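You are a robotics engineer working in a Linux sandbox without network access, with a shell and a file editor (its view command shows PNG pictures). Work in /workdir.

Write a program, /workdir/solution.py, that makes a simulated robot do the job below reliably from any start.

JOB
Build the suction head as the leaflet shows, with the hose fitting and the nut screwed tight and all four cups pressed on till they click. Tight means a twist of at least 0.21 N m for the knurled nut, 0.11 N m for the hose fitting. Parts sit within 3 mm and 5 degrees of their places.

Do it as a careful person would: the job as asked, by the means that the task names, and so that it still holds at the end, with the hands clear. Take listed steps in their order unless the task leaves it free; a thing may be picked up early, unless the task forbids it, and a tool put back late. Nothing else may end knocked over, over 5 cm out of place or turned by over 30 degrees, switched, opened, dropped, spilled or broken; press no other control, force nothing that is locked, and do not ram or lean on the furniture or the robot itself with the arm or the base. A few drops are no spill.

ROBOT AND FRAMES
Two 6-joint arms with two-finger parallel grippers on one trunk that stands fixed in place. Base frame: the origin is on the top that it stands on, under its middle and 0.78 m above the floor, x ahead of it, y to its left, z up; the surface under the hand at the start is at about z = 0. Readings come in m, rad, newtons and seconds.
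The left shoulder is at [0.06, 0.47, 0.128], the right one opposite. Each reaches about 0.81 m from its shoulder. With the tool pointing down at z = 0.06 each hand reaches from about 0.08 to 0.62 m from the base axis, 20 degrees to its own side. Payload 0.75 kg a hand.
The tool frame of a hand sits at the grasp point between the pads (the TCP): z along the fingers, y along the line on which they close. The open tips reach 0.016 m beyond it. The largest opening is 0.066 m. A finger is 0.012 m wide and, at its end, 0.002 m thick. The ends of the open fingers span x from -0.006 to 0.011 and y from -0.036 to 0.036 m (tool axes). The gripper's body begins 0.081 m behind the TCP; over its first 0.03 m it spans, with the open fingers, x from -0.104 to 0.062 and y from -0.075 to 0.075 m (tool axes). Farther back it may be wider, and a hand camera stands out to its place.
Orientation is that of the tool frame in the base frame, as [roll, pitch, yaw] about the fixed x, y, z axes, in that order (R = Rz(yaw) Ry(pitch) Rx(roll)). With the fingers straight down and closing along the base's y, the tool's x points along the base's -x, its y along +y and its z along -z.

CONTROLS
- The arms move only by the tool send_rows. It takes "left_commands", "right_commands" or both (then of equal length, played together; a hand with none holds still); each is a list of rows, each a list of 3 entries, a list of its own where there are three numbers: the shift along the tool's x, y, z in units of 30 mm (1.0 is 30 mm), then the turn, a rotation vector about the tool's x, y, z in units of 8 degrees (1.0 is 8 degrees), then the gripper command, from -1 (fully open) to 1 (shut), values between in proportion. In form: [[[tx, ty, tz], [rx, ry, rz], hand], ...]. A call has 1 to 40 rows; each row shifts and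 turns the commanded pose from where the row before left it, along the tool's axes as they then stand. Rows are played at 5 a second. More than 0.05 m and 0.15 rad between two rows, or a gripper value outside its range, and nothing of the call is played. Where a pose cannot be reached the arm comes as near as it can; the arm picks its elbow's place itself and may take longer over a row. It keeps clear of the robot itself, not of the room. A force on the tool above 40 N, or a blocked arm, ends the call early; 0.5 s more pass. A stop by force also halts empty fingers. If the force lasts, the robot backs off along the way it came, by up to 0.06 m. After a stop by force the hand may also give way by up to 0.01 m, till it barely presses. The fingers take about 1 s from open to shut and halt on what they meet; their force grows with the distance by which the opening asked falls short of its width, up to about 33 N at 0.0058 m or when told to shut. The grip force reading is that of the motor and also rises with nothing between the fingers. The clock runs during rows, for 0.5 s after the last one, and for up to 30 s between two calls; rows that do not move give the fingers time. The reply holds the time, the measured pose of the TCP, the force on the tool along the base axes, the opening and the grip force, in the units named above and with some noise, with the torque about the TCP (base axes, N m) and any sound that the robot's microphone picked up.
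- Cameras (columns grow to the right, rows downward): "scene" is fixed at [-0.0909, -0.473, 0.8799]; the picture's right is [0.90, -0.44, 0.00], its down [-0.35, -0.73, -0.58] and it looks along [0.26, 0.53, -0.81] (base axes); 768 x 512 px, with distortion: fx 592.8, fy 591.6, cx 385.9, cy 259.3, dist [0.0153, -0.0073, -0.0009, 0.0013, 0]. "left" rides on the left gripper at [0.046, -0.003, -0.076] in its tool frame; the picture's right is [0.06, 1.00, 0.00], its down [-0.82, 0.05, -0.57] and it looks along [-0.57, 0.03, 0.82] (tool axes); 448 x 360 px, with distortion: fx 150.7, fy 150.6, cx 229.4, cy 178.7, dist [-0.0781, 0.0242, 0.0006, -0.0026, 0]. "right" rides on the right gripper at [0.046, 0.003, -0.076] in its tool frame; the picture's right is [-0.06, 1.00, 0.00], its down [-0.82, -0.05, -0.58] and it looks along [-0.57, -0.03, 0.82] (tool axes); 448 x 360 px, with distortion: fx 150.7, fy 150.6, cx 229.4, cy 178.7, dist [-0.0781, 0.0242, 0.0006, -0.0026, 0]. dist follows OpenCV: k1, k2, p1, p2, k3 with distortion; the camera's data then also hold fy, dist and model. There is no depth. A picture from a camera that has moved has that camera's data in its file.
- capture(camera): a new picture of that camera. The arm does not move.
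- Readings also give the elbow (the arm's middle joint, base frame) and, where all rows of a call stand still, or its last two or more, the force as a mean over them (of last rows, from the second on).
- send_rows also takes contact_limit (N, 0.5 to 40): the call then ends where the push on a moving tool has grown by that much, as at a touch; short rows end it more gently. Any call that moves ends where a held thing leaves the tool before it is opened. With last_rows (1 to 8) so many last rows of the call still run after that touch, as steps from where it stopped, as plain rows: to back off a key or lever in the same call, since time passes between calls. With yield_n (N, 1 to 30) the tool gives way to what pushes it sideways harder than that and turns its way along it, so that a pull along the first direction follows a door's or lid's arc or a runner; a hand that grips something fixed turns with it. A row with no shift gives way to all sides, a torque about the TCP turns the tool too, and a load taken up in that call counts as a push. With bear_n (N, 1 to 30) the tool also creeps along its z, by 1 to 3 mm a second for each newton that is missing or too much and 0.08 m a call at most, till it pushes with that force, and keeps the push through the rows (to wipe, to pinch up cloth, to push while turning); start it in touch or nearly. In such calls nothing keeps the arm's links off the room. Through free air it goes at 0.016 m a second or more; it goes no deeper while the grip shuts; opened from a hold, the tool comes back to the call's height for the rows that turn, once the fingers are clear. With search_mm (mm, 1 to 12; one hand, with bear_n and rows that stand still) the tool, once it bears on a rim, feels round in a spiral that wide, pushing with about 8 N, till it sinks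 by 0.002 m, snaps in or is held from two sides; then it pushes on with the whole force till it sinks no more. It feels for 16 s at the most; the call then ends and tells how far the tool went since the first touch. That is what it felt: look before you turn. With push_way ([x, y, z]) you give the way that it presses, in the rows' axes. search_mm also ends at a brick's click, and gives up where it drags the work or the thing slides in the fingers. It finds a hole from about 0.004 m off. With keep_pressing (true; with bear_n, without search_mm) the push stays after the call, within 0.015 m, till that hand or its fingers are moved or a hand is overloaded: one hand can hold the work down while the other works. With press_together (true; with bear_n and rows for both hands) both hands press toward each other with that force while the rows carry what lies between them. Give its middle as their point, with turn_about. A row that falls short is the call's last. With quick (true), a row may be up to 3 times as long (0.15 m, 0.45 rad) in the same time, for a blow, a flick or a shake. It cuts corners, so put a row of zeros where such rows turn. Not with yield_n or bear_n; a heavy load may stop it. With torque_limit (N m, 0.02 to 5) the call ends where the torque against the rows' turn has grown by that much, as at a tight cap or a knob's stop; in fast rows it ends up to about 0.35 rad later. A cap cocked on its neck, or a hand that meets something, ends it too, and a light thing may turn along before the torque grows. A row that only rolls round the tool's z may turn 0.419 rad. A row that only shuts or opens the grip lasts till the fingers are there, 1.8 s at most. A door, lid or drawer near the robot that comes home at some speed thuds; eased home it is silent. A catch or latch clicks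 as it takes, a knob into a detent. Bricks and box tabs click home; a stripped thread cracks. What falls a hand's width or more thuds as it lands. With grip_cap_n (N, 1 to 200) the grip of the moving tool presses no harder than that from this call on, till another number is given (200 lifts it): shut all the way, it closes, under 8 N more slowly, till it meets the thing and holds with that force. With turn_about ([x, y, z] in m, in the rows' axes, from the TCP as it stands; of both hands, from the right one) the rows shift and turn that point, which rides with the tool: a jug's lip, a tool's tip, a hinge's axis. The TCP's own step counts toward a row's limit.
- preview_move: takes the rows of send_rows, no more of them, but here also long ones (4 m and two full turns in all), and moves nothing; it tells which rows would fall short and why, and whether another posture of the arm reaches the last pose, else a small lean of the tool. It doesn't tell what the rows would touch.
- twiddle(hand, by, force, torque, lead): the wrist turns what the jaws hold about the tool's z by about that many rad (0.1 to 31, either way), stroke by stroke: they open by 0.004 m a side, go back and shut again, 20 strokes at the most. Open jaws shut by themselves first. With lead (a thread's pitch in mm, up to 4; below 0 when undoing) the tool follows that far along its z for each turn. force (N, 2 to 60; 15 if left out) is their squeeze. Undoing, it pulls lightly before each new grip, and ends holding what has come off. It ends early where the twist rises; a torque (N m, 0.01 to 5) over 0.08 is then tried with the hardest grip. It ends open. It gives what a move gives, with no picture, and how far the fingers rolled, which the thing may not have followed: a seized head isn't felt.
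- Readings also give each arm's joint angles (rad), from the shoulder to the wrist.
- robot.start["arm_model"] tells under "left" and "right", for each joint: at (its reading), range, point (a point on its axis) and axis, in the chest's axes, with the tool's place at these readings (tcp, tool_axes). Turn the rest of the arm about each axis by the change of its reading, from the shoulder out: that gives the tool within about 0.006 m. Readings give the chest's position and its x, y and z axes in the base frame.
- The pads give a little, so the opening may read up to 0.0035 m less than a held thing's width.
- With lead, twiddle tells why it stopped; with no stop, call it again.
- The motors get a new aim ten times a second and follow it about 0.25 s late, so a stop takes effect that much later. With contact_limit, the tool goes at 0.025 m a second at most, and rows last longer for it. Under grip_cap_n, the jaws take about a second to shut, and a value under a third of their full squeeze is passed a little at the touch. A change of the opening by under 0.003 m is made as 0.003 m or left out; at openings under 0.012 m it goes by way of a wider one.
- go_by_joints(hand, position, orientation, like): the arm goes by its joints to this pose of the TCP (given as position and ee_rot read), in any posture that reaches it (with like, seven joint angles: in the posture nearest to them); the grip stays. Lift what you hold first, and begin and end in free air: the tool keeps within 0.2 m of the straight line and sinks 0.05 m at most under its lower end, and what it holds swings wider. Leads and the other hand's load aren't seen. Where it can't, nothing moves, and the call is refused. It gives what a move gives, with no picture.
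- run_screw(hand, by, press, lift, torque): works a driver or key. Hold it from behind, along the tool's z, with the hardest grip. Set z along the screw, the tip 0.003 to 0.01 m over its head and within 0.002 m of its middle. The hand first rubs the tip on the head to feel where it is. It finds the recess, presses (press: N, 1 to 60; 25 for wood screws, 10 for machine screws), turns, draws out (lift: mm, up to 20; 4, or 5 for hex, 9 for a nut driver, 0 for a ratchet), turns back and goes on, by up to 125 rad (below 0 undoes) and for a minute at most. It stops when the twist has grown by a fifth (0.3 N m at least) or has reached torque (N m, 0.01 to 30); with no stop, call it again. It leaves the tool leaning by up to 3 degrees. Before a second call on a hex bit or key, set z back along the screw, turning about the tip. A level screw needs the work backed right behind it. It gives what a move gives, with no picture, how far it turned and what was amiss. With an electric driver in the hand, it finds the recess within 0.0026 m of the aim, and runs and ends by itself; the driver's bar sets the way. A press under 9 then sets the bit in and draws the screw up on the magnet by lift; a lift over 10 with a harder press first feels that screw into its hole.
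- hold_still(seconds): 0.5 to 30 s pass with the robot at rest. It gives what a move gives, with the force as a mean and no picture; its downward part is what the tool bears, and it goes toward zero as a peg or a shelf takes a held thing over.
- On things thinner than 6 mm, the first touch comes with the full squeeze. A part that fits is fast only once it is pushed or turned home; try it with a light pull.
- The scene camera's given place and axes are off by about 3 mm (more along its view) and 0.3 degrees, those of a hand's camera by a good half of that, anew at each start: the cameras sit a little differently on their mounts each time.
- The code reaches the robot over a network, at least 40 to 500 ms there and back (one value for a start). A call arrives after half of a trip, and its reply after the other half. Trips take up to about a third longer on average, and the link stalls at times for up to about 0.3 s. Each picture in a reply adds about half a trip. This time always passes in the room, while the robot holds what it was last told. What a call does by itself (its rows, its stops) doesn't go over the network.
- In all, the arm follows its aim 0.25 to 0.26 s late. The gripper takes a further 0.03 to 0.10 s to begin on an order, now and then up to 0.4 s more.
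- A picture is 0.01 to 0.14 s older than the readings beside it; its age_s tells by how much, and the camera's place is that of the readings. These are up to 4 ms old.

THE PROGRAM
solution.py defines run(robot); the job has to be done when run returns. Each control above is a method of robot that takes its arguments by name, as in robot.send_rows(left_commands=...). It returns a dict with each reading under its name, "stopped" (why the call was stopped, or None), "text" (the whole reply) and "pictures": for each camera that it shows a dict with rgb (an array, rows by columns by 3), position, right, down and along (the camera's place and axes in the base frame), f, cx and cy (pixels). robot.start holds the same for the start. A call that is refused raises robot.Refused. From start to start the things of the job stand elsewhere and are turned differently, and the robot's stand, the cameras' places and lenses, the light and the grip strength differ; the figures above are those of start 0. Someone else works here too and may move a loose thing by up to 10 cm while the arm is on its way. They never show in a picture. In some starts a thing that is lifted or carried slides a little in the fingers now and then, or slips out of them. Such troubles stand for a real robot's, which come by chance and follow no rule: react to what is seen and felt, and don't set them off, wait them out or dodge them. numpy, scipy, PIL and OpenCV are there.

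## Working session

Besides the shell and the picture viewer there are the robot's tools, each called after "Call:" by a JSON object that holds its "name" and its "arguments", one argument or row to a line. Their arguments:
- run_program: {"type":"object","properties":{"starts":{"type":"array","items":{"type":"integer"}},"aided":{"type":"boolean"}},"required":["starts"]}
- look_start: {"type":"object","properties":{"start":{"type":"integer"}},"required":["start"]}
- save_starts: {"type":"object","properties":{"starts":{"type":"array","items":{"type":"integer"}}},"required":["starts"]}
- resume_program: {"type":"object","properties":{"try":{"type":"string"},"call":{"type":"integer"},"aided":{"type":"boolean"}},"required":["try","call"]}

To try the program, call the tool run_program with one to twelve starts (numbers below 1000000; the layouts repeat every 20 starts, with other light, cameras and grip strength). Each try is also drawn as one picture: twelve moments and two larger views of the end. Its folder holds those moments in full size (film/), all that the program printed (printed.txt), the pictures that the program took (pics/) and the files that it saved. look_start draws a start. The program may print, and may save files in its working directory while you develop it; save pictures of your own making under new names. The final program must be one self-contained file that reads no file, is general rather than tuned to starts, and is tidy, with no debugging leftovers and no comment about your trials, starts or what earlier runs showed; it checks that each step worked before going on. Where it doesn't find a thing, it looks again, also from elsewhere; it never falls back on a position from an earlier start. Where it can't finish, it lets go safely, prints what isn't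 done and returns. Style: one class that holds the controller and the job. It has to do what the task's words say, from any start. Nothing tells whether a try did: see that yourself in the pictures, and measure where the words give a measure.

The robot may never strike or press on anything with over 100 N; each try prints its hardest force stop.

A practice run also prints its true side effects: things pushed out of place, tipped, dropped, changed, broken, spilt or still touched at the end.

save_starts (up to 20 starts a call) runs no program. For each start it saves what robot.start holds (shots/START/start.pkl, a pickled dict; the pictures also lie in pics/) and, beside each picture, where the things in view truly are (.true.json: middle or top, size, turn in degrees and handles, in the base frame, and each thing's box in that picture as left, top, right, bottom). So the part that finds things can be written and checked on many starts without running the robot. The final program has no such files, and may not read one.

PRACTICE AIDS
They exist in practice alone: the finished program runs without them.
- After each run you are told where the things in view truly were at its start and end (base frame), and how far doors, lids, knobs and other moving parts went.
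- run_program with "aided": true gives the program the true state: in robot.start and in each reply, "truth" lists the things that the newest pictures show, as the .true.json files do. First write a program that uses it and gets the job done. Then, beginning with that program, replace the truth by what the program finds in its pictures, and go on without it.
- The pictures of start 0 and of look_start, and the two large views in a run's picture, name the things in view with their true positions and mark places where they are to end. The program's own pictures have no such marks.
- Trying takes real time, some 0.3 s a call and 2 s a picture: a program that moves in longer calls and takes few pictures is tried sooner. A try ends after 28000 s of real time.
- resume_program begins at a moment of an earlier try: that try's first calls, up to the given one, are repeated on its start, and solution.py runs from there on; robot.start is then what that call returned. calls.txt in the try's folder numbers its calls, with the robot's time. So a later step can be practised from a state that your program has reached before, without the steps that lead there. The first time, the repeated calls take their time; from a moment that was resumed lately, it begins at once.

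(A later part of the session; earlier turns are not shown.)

View /workdir/runs/051_start301/film.png

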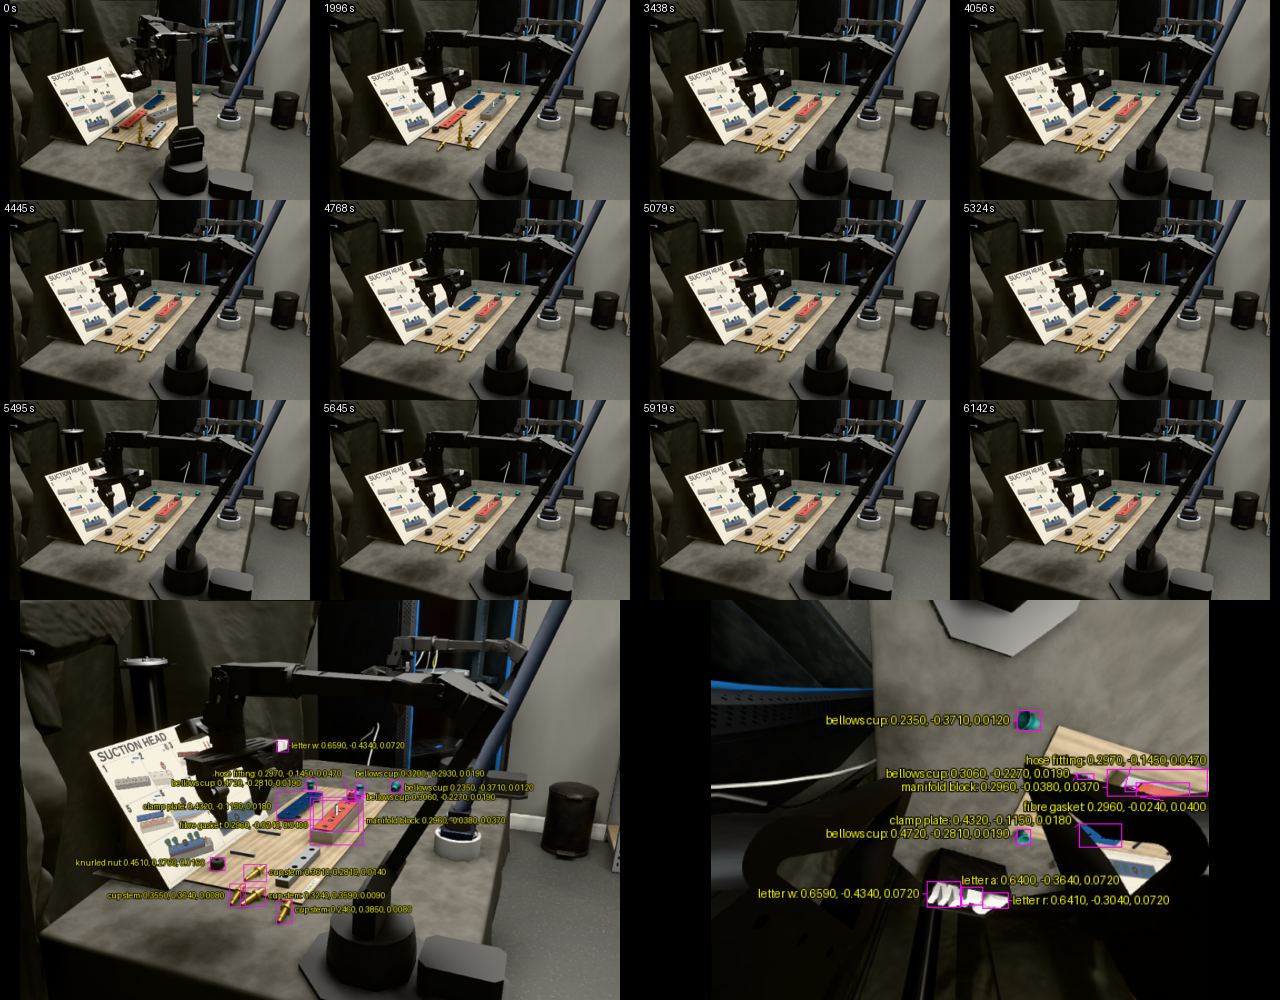

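```bash
cd /workdir && sed -n 520,1010p solution.py
```

```text
        self.loosen(thing, sigma)

    def lose(self, thing, missed=False):
        """Forgets where a thing is. A small part may still be close by, unless a close look or a grip has missed it."""
        if missed or thing in self.slabs:
            thing.misses.append(self.where(thing))
        thing.parent, thing.base, thing.lost, thing.seat = None, NOWHERE, True, None

    def loosen(self, thing, sigma):
        self.P[thing.slot, thing.slot] += np.diag(sigma ** 2)

    def hand_over(self, thing, parent, sigma=spread(0.5, 0.7)):
        """From now on the thing moves with another parent; what is known of its pose is kept."""
        (T, G), (above, G_above) = self.frame(thing), self.frame(parent)
        thing.parent, thing.base = parent, inv(above) @ T
        if thing.slot is not None:
            F = np.eye(len(self.x))
            F[thing.slot] = np.linalg.solve(self.twists(above[:3, :3], T[:3, 3]), G - G_above)
            self.P, self.x[thing.slot] = F @ self.P @ F.T, 0
            self.loosen(thing, sigma)

    @staticmethod
    def twists(R, origin):
        return np.block([[R, np.zeros((3, 3))], [skew(origin) @ R, R]])

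    def true_tool(self, arm, q, reading):
        dq = joint_errors(arm, q) @ self.x[arm.errors]
        return moved(forward(arm, q + dq)[0] @ inv(forward(arm, q)[0]) @ reading, self.x[arm.slot])

    def where(self, node):
        if node is None:
            return np.eye(4)
        if node.kind == 'arm':
            return self.true_tool(node, node.q, node.base)
        return self.where(node.parent) @ (node.base if node.slot is None else moved(node.base, self.x[node.slot]))

    def frame(self, node):
        """A node's pose in the base frame, and the twist by which each state moves it."""
        if node is None:
            return np.eye(4), np.zeros((6, len(self.x)))
        above, G = self.frame(node.parent)
        if node.kind == 'arm':
            T, (_, axes, points) = self.where(node), forward(node, node.q)
            G[:, node.errors] = np.c_[axes, np.cross(points, axes)].T @ joint_errors(node, node.q)
        else:
            T = above @ (node.base if node.slot is None else moved(node.base, self.x[node.slot]))
        if node.slot is not None:
            G[:, node.slot] = self.twists(above[:3, :3], T[:3, 3])
        return T, G

    def between(self, a, b):
        """The pose of b in the frame of a."""
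        return inv(self.where(a)) @ self.where(b)

    @staticmethod
    def tool_reading(reply, name):
        return pose(Rotation.from_euler('xyz', reply[name + '_ee_rot']).as_matrix(), reply[name + '_position'])

    def read(self, reply):
        """Takes over the readings. What the model of an arm leaves unexplained fades as the arm moves."""
        for arm in self.arms:
            reading = self.tool_reading(reply, arm.name)
            step = step_to(reading, arm.base)
            keep = np.exp(-norm(step[:3]) / 1.0 - norm(step[3:]) / 0.25)
            self.x[arm.slot] *= keep
            self.P[arm.slot] *= keep
            self.P[:, arm.slot] *= keep
            self.loosen(arm, ARM_DRIFT * np.sqrt(1 - keep ** 2))
            arm.base, arm.q = reading, np.delete(reply[arm.name + '_joint angles'], 2) * arm.signs
            exact = inverse(arm, reading)
            if abs(exact - arm.q).max() < 0.02:
                arm.q = exact
            if reply[arm.name + '_finger_gap'] != arm.gap:
                arm.gap = reply[arm.name + '_finger_gap']
                arm.fingers.shape = jaws(arm.gap)
        self.sounds.append(reply.get('heard', ''))
        return reply

    # ------------------------------------------------------------ fitting the model to pictures

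    def snap(self, camera):
        reply = self.robot.capture(camera=camera.name)
        self.sounds.append(reply.get('heard', ''))
        return self.make_view(camera, reply['pictures'][camera.name]['rgb'])

    def make_view(self, camera, rgb):
        """A picture, with masks of what is free of the arms, and clear of the fingers too."""
        view = Record(camera=camera, lens=camera.lens, image=rgb.astype(np.float32) / 255, maps={}, wood=None,
                      free=np.zeros(rgb.shape[:2], bool))
        view.free[5:-5 if camera.parent is None else -30, 5:-5] = True
        back = inv(self.where(camera))
        for arm in self.arms:
            if arm is not camera.parent:
                _, _, joints = forward(arm, arm.q)
                cube = slab(*[(-36, 36)] * 3).points
                hulls = [np.vstack([cube + a, cube + b]) for a, b in zip(joints[1:3], joints[2:4])]
                hulls += [apply(self.where(arm), piece.points) for piece in arm.fingers.shape.pieces + WRIST.pieces]
                view.free &= ~silhouette(view, [apply(back, points) for points in hulls], 2)
        view.clear = view.free
        if camera.parent is not None:
            to_camera = self.between(camera, camera.parent)
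            fingers = [apply(to_camera, piece.points) for piece in camera.parent.fingers.shape.pieces]
            view.clear = view.free & ~silhouette(view, fingers, 2)
        return view

    def visible(self, view, thing, points):
        """Which of a thing's points (in the base frame) the camera sees."""
        C = self.where(view.camera)
        local = apply(inv(C), points)
        seen = within(view.clear, project(view.lens, local)) & (local[:, 2] > 15 * MM)
        for other in self.things:
            if seen.any() and other is not thing:
                back = inv(self.where(other))
                seen[seen] = ~hides(other.shape, apply(back, C[:3, 3]), apply(back, points[seen]), 0.4 * MM)
        return seen

    def edges_of(self, view, thing):
        """The edges that a thing should show: points and tangents in its own frame."""
        T, edges = self.where(thing), thing.shape.edges
        to_camera = inv(self.where(view.camera)) @ T
        eye = inv(to_camera)[:3, 3]
        top = project(view.lens, apply(to_camera, edges[:, :3]))
        below = project(view.lens, apply(to_camera, edges[:, :3] - edges[:, 6:] * EZ))
        ahead = project(view.lens, apply(to_camera, edges[:, :3] + 0.1 * MM * edges[:, 3:6]))
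        side = abs(((below - top) * unit(ahead - top)[:, ::-1] * [1, -1]).sum(1))
        facing = (np.cross(edges[:, 3:6], EZ) * (eye - edges[:, :3])).sum(1) > 0
        edges = edges[~(facing & (side > 0.6) & (side < 3.5)), :6]
        if thing.kind != 'fingers':
            edges = edges[~hides(thing.shape, eye, edges[:, :3], -0.2 * MM)]
        return edges[self.visible(view, thing, apply(T, edges[:, :3]))]

    def linearise(self, view, thing, edges):
        """Pixels and normals of edges, their motion by a twist of the thing, and that twist by the states."""
        (C, G_camera), (T, G) = self.frame(view.camera), self.frame(thing)
        points, tangents = apply(T, edges[:, :3]), edges[:, 3:6] @ T[:3, :3].T
        pixels = project(view.lens, apply(inv(C), points))
        by_shift = np.stack([(project(view.lens, apply(inv(C), points + 1e-5 * e)) - pixels) / 1e-5
                             for e in np.eye(3)], -1)
        normals = unit(np.einsum('nij,nj->ni', by_shift, tangents))[:, ::-1] * [1, -1]
        flow = np.concatenate([np.cross((points - T[:3, 3])[:, None], by_shift), by_shift], -1)
        return pixels, normals, flow, np.linalg.solve(self.twists(np.eye(3), T[:3, 3]), G - G_camera)

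    @staticmethod
    def close_in(view, models, S):
        """Searches at random for the twists that put the edges near edges of the picture."""
        if 'edges' not in view.maps:
            view.maps['edges'] = edge_maps(view.image)
        flow = np.vstack([np.pad(m[2], ((0, 0), (0, 0), (6 * k, len(S) - 6 * k - 6))) for k, m in enumerate(models)])
        pixels, normals = (np.vstack([m[k] for m in models]) for k in (0, 1))
        some = slice(None, None, 1 + len(pixels) // 250)
        values, vectors = np.linalg.eigh(S)
        root = vectors * np.sqrt(np.maximum(values, 0))
        flow, pixels, normals = flow[some] @ root, pixels[some], normals[some]
        modes = np.linalg.svd(np.einsum('ni,nij->nj', normals, flow), full_matrices=False)[2][:8]
        flow = (flow @ modes.T).astype(np.float32)
        band = np.round(np.arctan2(normals[:, 1], normals[:, 0]) * 8 / np.pi).astype(int) % 8
        height, width = view.free.shape
        chance = np.random.default_rng(0)
        mean, cover = np.zeros(len(modes)), np.eye(len(modes))
        for sigma, count in ((4, 2000), (4, 600), (2.5, 600), (2.5, 400), (1.3, 400), (1.3, 400), (1.3, 300)):
            if sigma not in view.maps:
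                view.maps[sigma] = np.vstack([blur(m * view.clear, sigma) for m in view.maps['edges']])
            tries = chance.multivariate_normal(mean, cover, count).astype(np.float32)
            at = np.clip(pixels + np.moveaxis(flow @ tries.T, 2, 0), 0, [width - 1, height - 1])
            at[..., 1] += band * height
            merit = sample(view.maps[sigma], at, cv2.INTER_NEAREST).mean(1) - 0.002 * (tries ** 2).sum(1)
            best = tries[np.argsort(-merit)[:30]]
            mean, cover = best[:8].mean(0), 1.2 * np.cov(best.T) + 0.02 ** 2 * np.eye(len(modes))
        return root @ modes.T @ mean

    def fit(self, view, things, commit=True):
        """Fits things to a picture. Gives, for each, the number of edge points in view and the share that match."""
        start = self.x.copy()
        scores = [(0, 0.0)] * len(things)
        for reach in (None, 3.5, 2.5, 2, 1.5, 1.5):
            if reach in (None, 3.5, 2):
                edges = [self.edges_of(view, thing) for thing in things]
                shown = [k for k in range(len(things)) if len(edges[k]) >= 8]
                if not shown:
                    self.x = start
                    return scores
            models = [self.linearise(view, things[k], edges[k]) for k in shown]
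            Z = np.vstack([m[3] for m in models])
            S = Z @ self.P @ Z.T + np.diag(np.tile(spread(0.06, 0.12), len(shown)) ** 2)
            J = np.vstack([np.pad(np.einsum('ni,nij->nj', m[1], m[2]), ((0, 0), (6 * k, len(S) - 6 * k - 6)))
                           for k, m in enumerate(models)])
            if reach is None:
                if np.percentile(np.einsum('ni,ij,nj->n', J, S, J), 70) > 1.5 ** 2:
                    self.x = start + self.P @ Z.T @ np.linalg.solve(S, self.close_in(view, models, S))
                continue
            offset, strength = np.hstack([nearest_edges(view.image, m[0], m[1], reach) for m in models])
            y = Z @ (self.x - start)
            target = offset + J @ y
            for _ in range(4):
                weight = ramp(strength, 0.012, 0.05) / (1 + ((target - J @ y) * 4 / reach) ** 2) ** 2 / 0.4 ** 2
                A = J.T @ (weight[:, None] * J)
                pull = np.linalg.solve(np.eye(len(S)) + A @ S, J.T @ (weight * target))
                y = S @ pull
            self.x = start + self.P @ Z.T @ pull
        matched = np.split(ramp(strength, 0.012, 0.05) * (abs(target - J @ y) < 0.6),
                           np.cumsum([len(m[0]) for m in models])[:-1])
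        for k, match in zip(shown, matched):
            scores[k] = (len(match), float(match.mean()))
        if commit:
            gain = self.P @ Z.T
            self.P = self.P - gain @ np.linalg.solve(np.eye(len(S)) + A @ S, A) @ gain.T
            self.P = (self.P + self.P.T) / 2
        return scores

    # ------------------------------------------------------------ finding the large things

    def take_white(self, view):
        """Takes the colour of the board's wood, beside which all other colours are judged."""
        if self.board.lost:
            view.camera.wood = np.median(tint(view.image)[view.clear], 0) + WOOD_ON_TABLE
        else:
            xs, ys = np.meshgrid(np.linspace(-0.12, 0.12, 12), np.linspace(-0.32, 0.32, 30))
            points = apply(self.where(self.board), np.c_[xs.ravel(), ys.ravel(), np.full(xs.size, self.board_top)])
            points = points[self.visible(view, self.board, points)]
            if len(points) > 25:
                pixels = project(view.lens, apply(inv(self.where(view.camera)), points))
                view.camera.wood = np.median(tint(sample(view.image, pixels[None]), 0.1)[0], 0)
        view.wood = view.camera.wood

    def rectangles(self, view, size, height, colour, yaws):
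        """The best places (x, y, yaw) of a level rectangle, by its edges and by what it holds."""
        cell, count, middle = 4 * MM, 300, np.array([0.3, 0.0])
        axis = (np.arange(count) - count / 2) * cell
        points = np.stack([*np.meshgrid(axis + middle[0], axis + middle[1]), np.full((count, count), height)], -1)
        local = apply(inv(self.where(view.camera)), points)
        pixels = np.where(local[..., 2:] > 0, project(view.lens, local), -9)
        top = sample(blur(np.sqrt(view.image), 0.8), pixels)
        known = sample(view.clear.astype(np.float32), pixels)
        inner = (sample(colour, pixels) - 0.35) * known
        known = cv2.erode(known, np.ones((3, 3)))
        long, wide = np.round(np.array(size) / cell / 2).astype(int)
        found = []
        for yaw in yaws:
            M = cv2.getRotationMatrix2D((count / 2, count / 2), yaw / DEG, 1)
            colours, holds, valid = (cv2.warpAffine(a, M, (count, count)) for a in (top, inner, known))
            gx, gy = (cv2.transform(cv2.Sobel(colours, -1, a, 1 - a) ** 2, np.ones((1, 3))) for a in (1, 0))
            ends = cv2.blur(cv2.dilate(valid * gx / (gx + 3 * gy + 0.04), np.ones((1, 2))), (2, 2 * wide))
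            sides = cv2.blur(cv2.dilate(valid * gy / (gy + 3 * gx + 0.04), np.ones((2, 1))), (2 * long, 2))
            score = (np.roll(ends, long, 1) + np.roll(ends, -long, 1)) / 6 + cv2.blur(holds, (2 * long, 2 * wide))
            score += (np.roll(sides, wide, 0) + np.roll(sides, -wide, 0)) / 3
            _, best, _, at = cv2.minMaxLoc(score)
            found.append((best, *(middle + (cv2.invertAffineTransform(M) @ [*at, 1] - count / 2) * cell), yaw))
        places = []
        for _, x, y, yaw in sorted(found, reverse=True):
            if all(norm(np.array([x - a, y - b])) > 0.02 or abs(np.sin(yaw - c)) > 0.12 for a, b, c in places):
                places.append((x, y, yaw))
        return places[:3]

    def hole_contrast(self, view, thing):
        """How much more the picture changes at the thing's holes than beside them."""
        holes = np.array([(x, 0, 0) for x in BORES + (PORT,)]) * MM
        spots = np.vstack([ring(0, 0, 0, r, 8)[:, :3] for r in (2, 4.5)])
        T, to_camera = self.where(thing), self.between(view.camera, thing)
        grey = [sample(view.image, project(view.lens, apply(to_camera, holes[:, None] + spots + y * MM * EY))).mean(2)
                for y in (-14, 0, 14)]
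        plain = (grey[0] + grey[2]).mean(1, keepdims=True) / 2
        contrast = np.minimum(abs(grey[1] - plain).mean(1) / (plain[:, 0] + 0.02), 0.3) / 0.3
        return (contrast * self.visible(view, thing, apply(T, holes))).mean()

    def colour_share(self, view, slab, colour):
        """The share of a slab's top in view that has its colour; one where little of it is in view."""
        edges = slab.shape.edges
        points = apply(self.where(slab), edges[edges[:, 6] > 0, :3] * [0.95, 0.65, 1])
        pixels = project(view.lens, apply(inv(self.where(view.camera)), points[self.visible(view, slab, points)]))
        return sample(colour, pixels[None]).mean() if len(pixels) > 25 else 1

    def find_slab(self, view, thing, heights, sigma):
        """Searches a picture for the board, block, gasket or plate. A doubtful find is only kept as a guess.

        Each height that its top may have comes with the angles at which it may lean sideways there.
        """
        form = dict(board=BOARD, block=BLOCK, gasket=GASKET, plate=PLATE)[thing.kind]
        size, centre = np.ptp(form, axis=1) * MM, np.array([np.mean(form[0]), 0, form[2][1]]) * MM
        self.take_white(view)
        masked = self.covered(view, inv(self.where(view.camera)), [self.backdrop])
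        if thing is self.block:
            masked |= silhouette(view, [apply(self.between(view.camera, self.board), slab(*RACK).points)], 1)
        colour = likeness(view.image, view.wood, thing.kind) * ~masked
        yaws = np.arange(-8, 9) * DEG if thing is self.board else np.arange(0, 180, 3) * DEG
        before, finds = (self.x, self.P, None, NOWHERE, True), []
        parent = None if thing is self.board else self.board
        for height, leans in heights.items():
            for x, y, yaw in self.rectangles(view, size[:2], height * MM, colour, yaws):
                for half_turn, lean in product((0, np.pi) if thing is self.block else (0,), leans):
                    R = rot(EZ * (yaw + half_turn)) @ rot(EX * lean * DEG)
                    T = pose(R, [x, y, height * MM]) @ pose(p=-centre)
                    self.x, self.P = before[0].copy(), before[1].copy()
                    self.put(thing, parent, inv(self.where(parent)) @ T, sigma)
                    self.loosen(thing, spread(12 * bool(lean), 0) * np.r_[abs(R[:, 0]), EX])
                    merit = self.slab_merit(view, thing, colour)
                    finds.append((merit, self.between(parent, thing), (self.x, self.P, parent, thing.base, False)))
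        merit, T, state = max(finds, key=MERIT)
        sure = merit > dict(board=0.3, block=0.9).get(thing.kind, 0.6)
        self.x, self.P, thing.parent, thing.base, thing.lost = state if sure else before
        if merit > thing.guess[0]:
            thing.guess = merit, T

    def slab_merit(self, view, thing, colour):
        """Fits a large thing to a picture and tells how well its edges, its holes and its colour agree with it."""
        (count, share), = self.fit(view, [thing])
        merit, T = share * np.sqrt(count / len(thing.shape.edges)), self.where(thing)
        if thing is self.block:
            merit += 0.3 * self.hole_contrast(view, thing)
            merit -= 0.3 * (self.block_ready and T[:3, 0] @ thing.misses[-1][:3, 0] < 0)
        if thing is not self.board:
            merit *= ramp(self.colour_share(view, thing, colour), 0.1, 0.4)
        return merit * 0.8 ** min(sum(norm(T[:3, 3] - miss[:3, 3]) < 0.012 for miss in thing.misses), 2)

    def covered(self, view, back, things, grow=0):
        """The mask of things in a picture; back takes the base frame to the camera's."""
        hulls = [apply(back @ self.where(thing), piece.points) for thing in things for piece in thing.shape.pieces]
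        return silhouette(view, hulls, grow)

    # ------------------------------------------------------------ finding the small parts

    def patches(self, views, kind, point, ignore=()):
        """The surroundings of a point in those views that show it, the nearest first."""
        result = []
        for view in views:
            C = self.where(self.board) @ view.eye
            local = apply(inv(C), point)
            pixel = project(view.lens, local)
            half = int(12 + 70 * MM * view.lens.fx / max(local[2], 0.05))
            low = np.maximum(np.round(pixel).astype(int) - half, 0)
            crop = np.s_[low[1]:low[1] + 2 * half, low[0]:low[0] + 2 * half]
            if local[2] > 0.04 and within(view.clear, pixel + [[0, 0], [-6, 0], [6, 0], [0, -6]]).any():
                image, clear = view.image[crop], view.clear[crop]
                lens = Record(**{**vars(view.lens), 'cx': view.lens.cx - low[0], 'cy': view.lens.cy - low[1]})
                others = [(t.shape, inv(self.where(t))) for t in self.things if t not in ignore]
                others = [(form, back) for form, back in others
                          if hides(form, apply(back, C[:3, 3]), apply(back, point + AROUND), 4 * MM).any()]
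                result.append(Record(back=inv(C), eye=C[:3, 3], lens=lens, clear=clear, others=others, image=image,
                                     scale=view.lens.fx / norm(local), fields={},
                                     field=edge_field(image, likeness(image, view.wood, kind)) * clear[..., None]))
        return sorted(result, key=lambda patch: -patch.scale)[:5]

    @staticmethod
    def evidence(patch, form, T, poses, sigma):
        """How many pixels of edge a patch shows where a part would have them, for poses near T; and of how many."""
        points, normals, side = outline(form, apply(inv(T), patch.eye))
        world = apply(T, points)
        pixels = project(patch.lens, apply(patch.back, world))
        seen = within(patch.clear, pixels)
        for other, back in patch.others:
            seen &= ~hides(other, apply(back, patch.eye), apply(back, world), -0.5 * MM)
        if not seen.any():
            return np.zeros(len(poses)), 0
        points, normals, side, pixels = points[seen], normals[seen], side[seen], pixels[seen]
        tangents = np.cross(unit(apply(inv(T), patch.eye) - points), normals)
        along = (project(patch.lens, apply(patch.back @ T, points + 0.1 * MM * tangents)) - pixels) * 25
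        nx, ny = (unit(along)[:, ::-1] * [-1, 1]).T
        weights = norm(along)[:, None] * np.c_[nx * nx - ny * ny, 2 * nx * ny, side * nx, side * ny]
        if sigma not in patch.fields:
            patch.fields[sigma] = blur(patch.field, sigma) if sigma else patch.field
        found = sample(patch.fields[sigma], project(patch.lens, apply(patch.back @ poses, points)))
        return np.einsum('npc,pc->n', found, weights), norm(along) @ (1 + abs(side))

    def match(self, patches, form, T, sigma, rounds, ignore=None):
        """Searches round a pose for the one that fits best; sigma is given in the part's own axes.

        Unless ignore is None the part has to rest on something. Gives the evidence, its share and the pose.
        """
        chance = np.random.default_rng(0)
        middle = form.middle
        root = sigma if sigma.ndim > 1 else np.diag(sigma)
        mean, cover, best = np.zeros(6), np.eye(6), T
        for width in rounds + (None,):
            tries = chance.multivariate_normal(mean, cover, 160) if width is not None else mean[None]
            steps = tries @ root.T
            poses = np.tile(np.eye(4), (len(tries), 1, 1))
            poses[:, :3, :3] = Rotation.from_rotvec(steps[:, :3]).as_matrix() @ T[:3, :3]
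            poses[:, :3, 3] = apply(T, middle) + steps[:, 3:] - poses[:, :3, :3] @ middle
            found = [self.evidence(patch, form, best, poses, width and round(width * MM * patch.scale, 1))
                     for patch in patches]
            total = sum(f[1] for f in found) + 1e-9
            merit = sum(f[0] for f in found) - 0.003 * total * (tries ** 2).sum(1)
            if ignore is not None:
                merit -= 0.015 * total * np.maximum(abs(self.clearance(poses, form.skin, ignore)) / MM - 1, 0)
            if width is None:
                return merit[0] - 0.15 * total, merit[0] / total, poses[0]
            elite = tries[np.argsort(-merit)[:16]]
            mean, cover = elite[:8].mean(0), 0.15 * cover + np.cov(elite.T) + 0.01 ** 2 * np.eye(6)
            step = root @ mean
            best = moved(T @ pose(p=middle), step) @ pose(p=-middle)

    def fit_part(self, views, kind, point, ignore, guess=None, reach=5.0):
        """The pose of a part whose colour is seen at a point, out of all ways in which it can stand or lie."""
        form = SHAPES[kind]
        patches = self.patches(views, kind, point, ignore)
        middle = form.coloured.middle
        starts = [] if guess is None else [guess]
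        for tilt in form.rests:
            for yaw in range(0, 360, 30) if tilt % 180 else (0, 30) if kind == 'fitting' else (0,):
                T = pose(rot(EZ * yaw * DEG) @ rot(EY * tilt * DEG))
                starts.append(self.dropped(form, shifted(T, point - apply(T, middle)), ignore))
        tries = []
        for T in starts:
            upright = abs(T[2, 2]) > 0.9999
            sigma = spread([0, 0, 10] if upright else 10, [reach, reach, 3])
            tries.append((self.match(patches[:3], form, T, sigma, (3, 2), ignore), upright))
        results = [self.polish(patches, form, T, upright, ignore)
                   for (_, _, T), upright in sorted(tries, key=lambda t: -t[0][0] * (1 + t[1]))[:4]]
        if kind == 'nut':
            T = max(results, key=MERIT)[2] @ pose(rot(EY * np.pi), 2 * form.middle)
            results.append(self.polish(patches, form, T, abs(T[2, 2]) > 0.9999, ignore))
        return max(results, key=MERIT)

    def polish(self, patches, form, T, upright, ignore):
        """Fits a part closely. One that stands upright stays so, and is preferred a little.

        A pose on top of another loose part counts for nothing: it only borrows that part's edges.
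        """
        sigma = spread([0, 0, 10], [2, 2, 0]) if upright else spread(7, 3)
        start = self.dropped(form, T, ignore) if upright else T
        merit, share, T = self.match(patches, form, start, sigma, (2, 1.5, 1, 0, 0, 0), ignore)
        rests = self.clearance(T[None], form.skin, [*ignore, *self.loose_parts()])[0] < 5 * MM
        return rests * merit * (1.12 if upright else 1), rests * share, T

    def dropped(self, form, T, ignore):
        """A pose raised or lowered till the part rests on what is under it."""
        poses = np.array([shifted(T, EZ * (z - apply(T, form.skin)[:, 2].min())) for z in np.arange(0, 0.08, MM)])
        points = form.skin * [0.3, 0.3, 1] if abs(T[2, 2]) > 0.9999 else form.skin
        return poses[np.argmax(self.clearance(poses, points, ignore) > -0.3 * MM)]

    def spots(self, views, sought):
        """Places where the views agree on the colour of some parts of one kind, apart from the other things."""
        kind = sought[0].kind
        known = [thing for thing in self.things if thing not in sought and not thing.lost
                 and (thing not in self.slabs or kind == 'nut' and thing is not self.board)]
        axes = np.arange(0.0, 0.62, 4 * MM), np.arange(-0.56, 0.56, 4 * MM)
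        heights = (0.012, 0.022, 0.034, 0.05)
        grid = np.stack(np.meshgrid(*axes, heights), -1).reshape(len(axes[1]), -1, 3)
        found, count = 0, 1.0
        for view in views:
            back = inv(self.where(self.board) @ view.eye)
            local = apply(back, grid)
            pixels = np.where(local[..., 2:] > 0.03, project(view.lens, local), -9)
            masked = self.covered(view, back, known, 2)
            if kind == 'fitting':
                masked |= self.covered(view, back, [self.gasket], 4)
            valid = (view.clear & ~masked).astype(np.float32)
            colour = likeness(view.image, view.wood, kind) * valid
            found += sample(blur(cv2.dilate(colour, np.ones((3, 3))), 1), pixels)
            count += sample(valid, pixels)
        volume = blur((found / count).reshape(len(axes[1]), len(axes[0]), -1), 0.8 if kind == 'fitting' else 1.5)
        volume -= 2 * blur(volume, 8) * (kind == 'nut')
        near = distance(self.board.shape, apply(inv(self.where(self.board)), grid[:, ::len(heights)]), 1) < 0.14
        best = volume.max(2) * near
        rows, columns = np.nonzero((best == cv2.dilate(best, np.ones((9, 9)))) & (best > 0.04))
        order = np.argsort(-best[rows, columns])
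        cells, result = np.stack(np.meshgrid(*axes), -1), []
        for r, c in zip(rows[order][:12], columns[order][:12]):
            level = volume[r, c].argmax()
            labels = cv2.connectedComponents((volume[..., level] > 0.4 * best[r, c]).view(np.uint8))[1]
            blob = (labels == labels[r, c]) & (norm(cells - cells[r, c]) < 1.1 * SHAPES[kind].high[2])
            result.append((np.r_[np.average(cells[blob], 0, best[blob]), heights[level]], best[r, c]))
        return result

    # ------------------------------------------------------------ moving

    def reading_for(self, arm, T):
        """The pose that the arm reads when its tool truly is at T."""
        goal = T
        for _ in range(3):
            q = inverse(arm, goal)
            if np.isnan(q).any():
                raise RuntimeError(f'a pose is out of reach of the {arm.name} arm')
            goal = moved(goal, step_to(T, self.true_tool(arm, q, goal)))
        return goal

    @staticmethod
    def load(arm):
        return 0 if arm.held is None else arm.held.how.weight

    def command_for(self, arm, q, push=0.0):
        """The pose to command for the soft arm to come to rest at joint angles, pushing down with a force."""
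        T, axes, points = forward(arm, q)
        torque = gravity(arm, q) + (push - self.load(arm)) * np.cross(axes, T[:3, 3] - points) @ EZ
        return forward(arm, q - SOFTNESS * torque)[0]

    def sync(self, arm):
        """Sets the commanded pose to where the arm is, after a call that left it unknown."""
        T = self.command_for(arm, arm.q)
        self.read(self.robot.go_by_joints(hand=arm.name, position=T[:3, 3].tolist(),
                                          orientation=Rotation.from_matrix(T[:3, :3]).as_euler('xyz').tolist(),
                                          like=np.insert(arm.q * arm.signs, 2, 0).tolist()))
```

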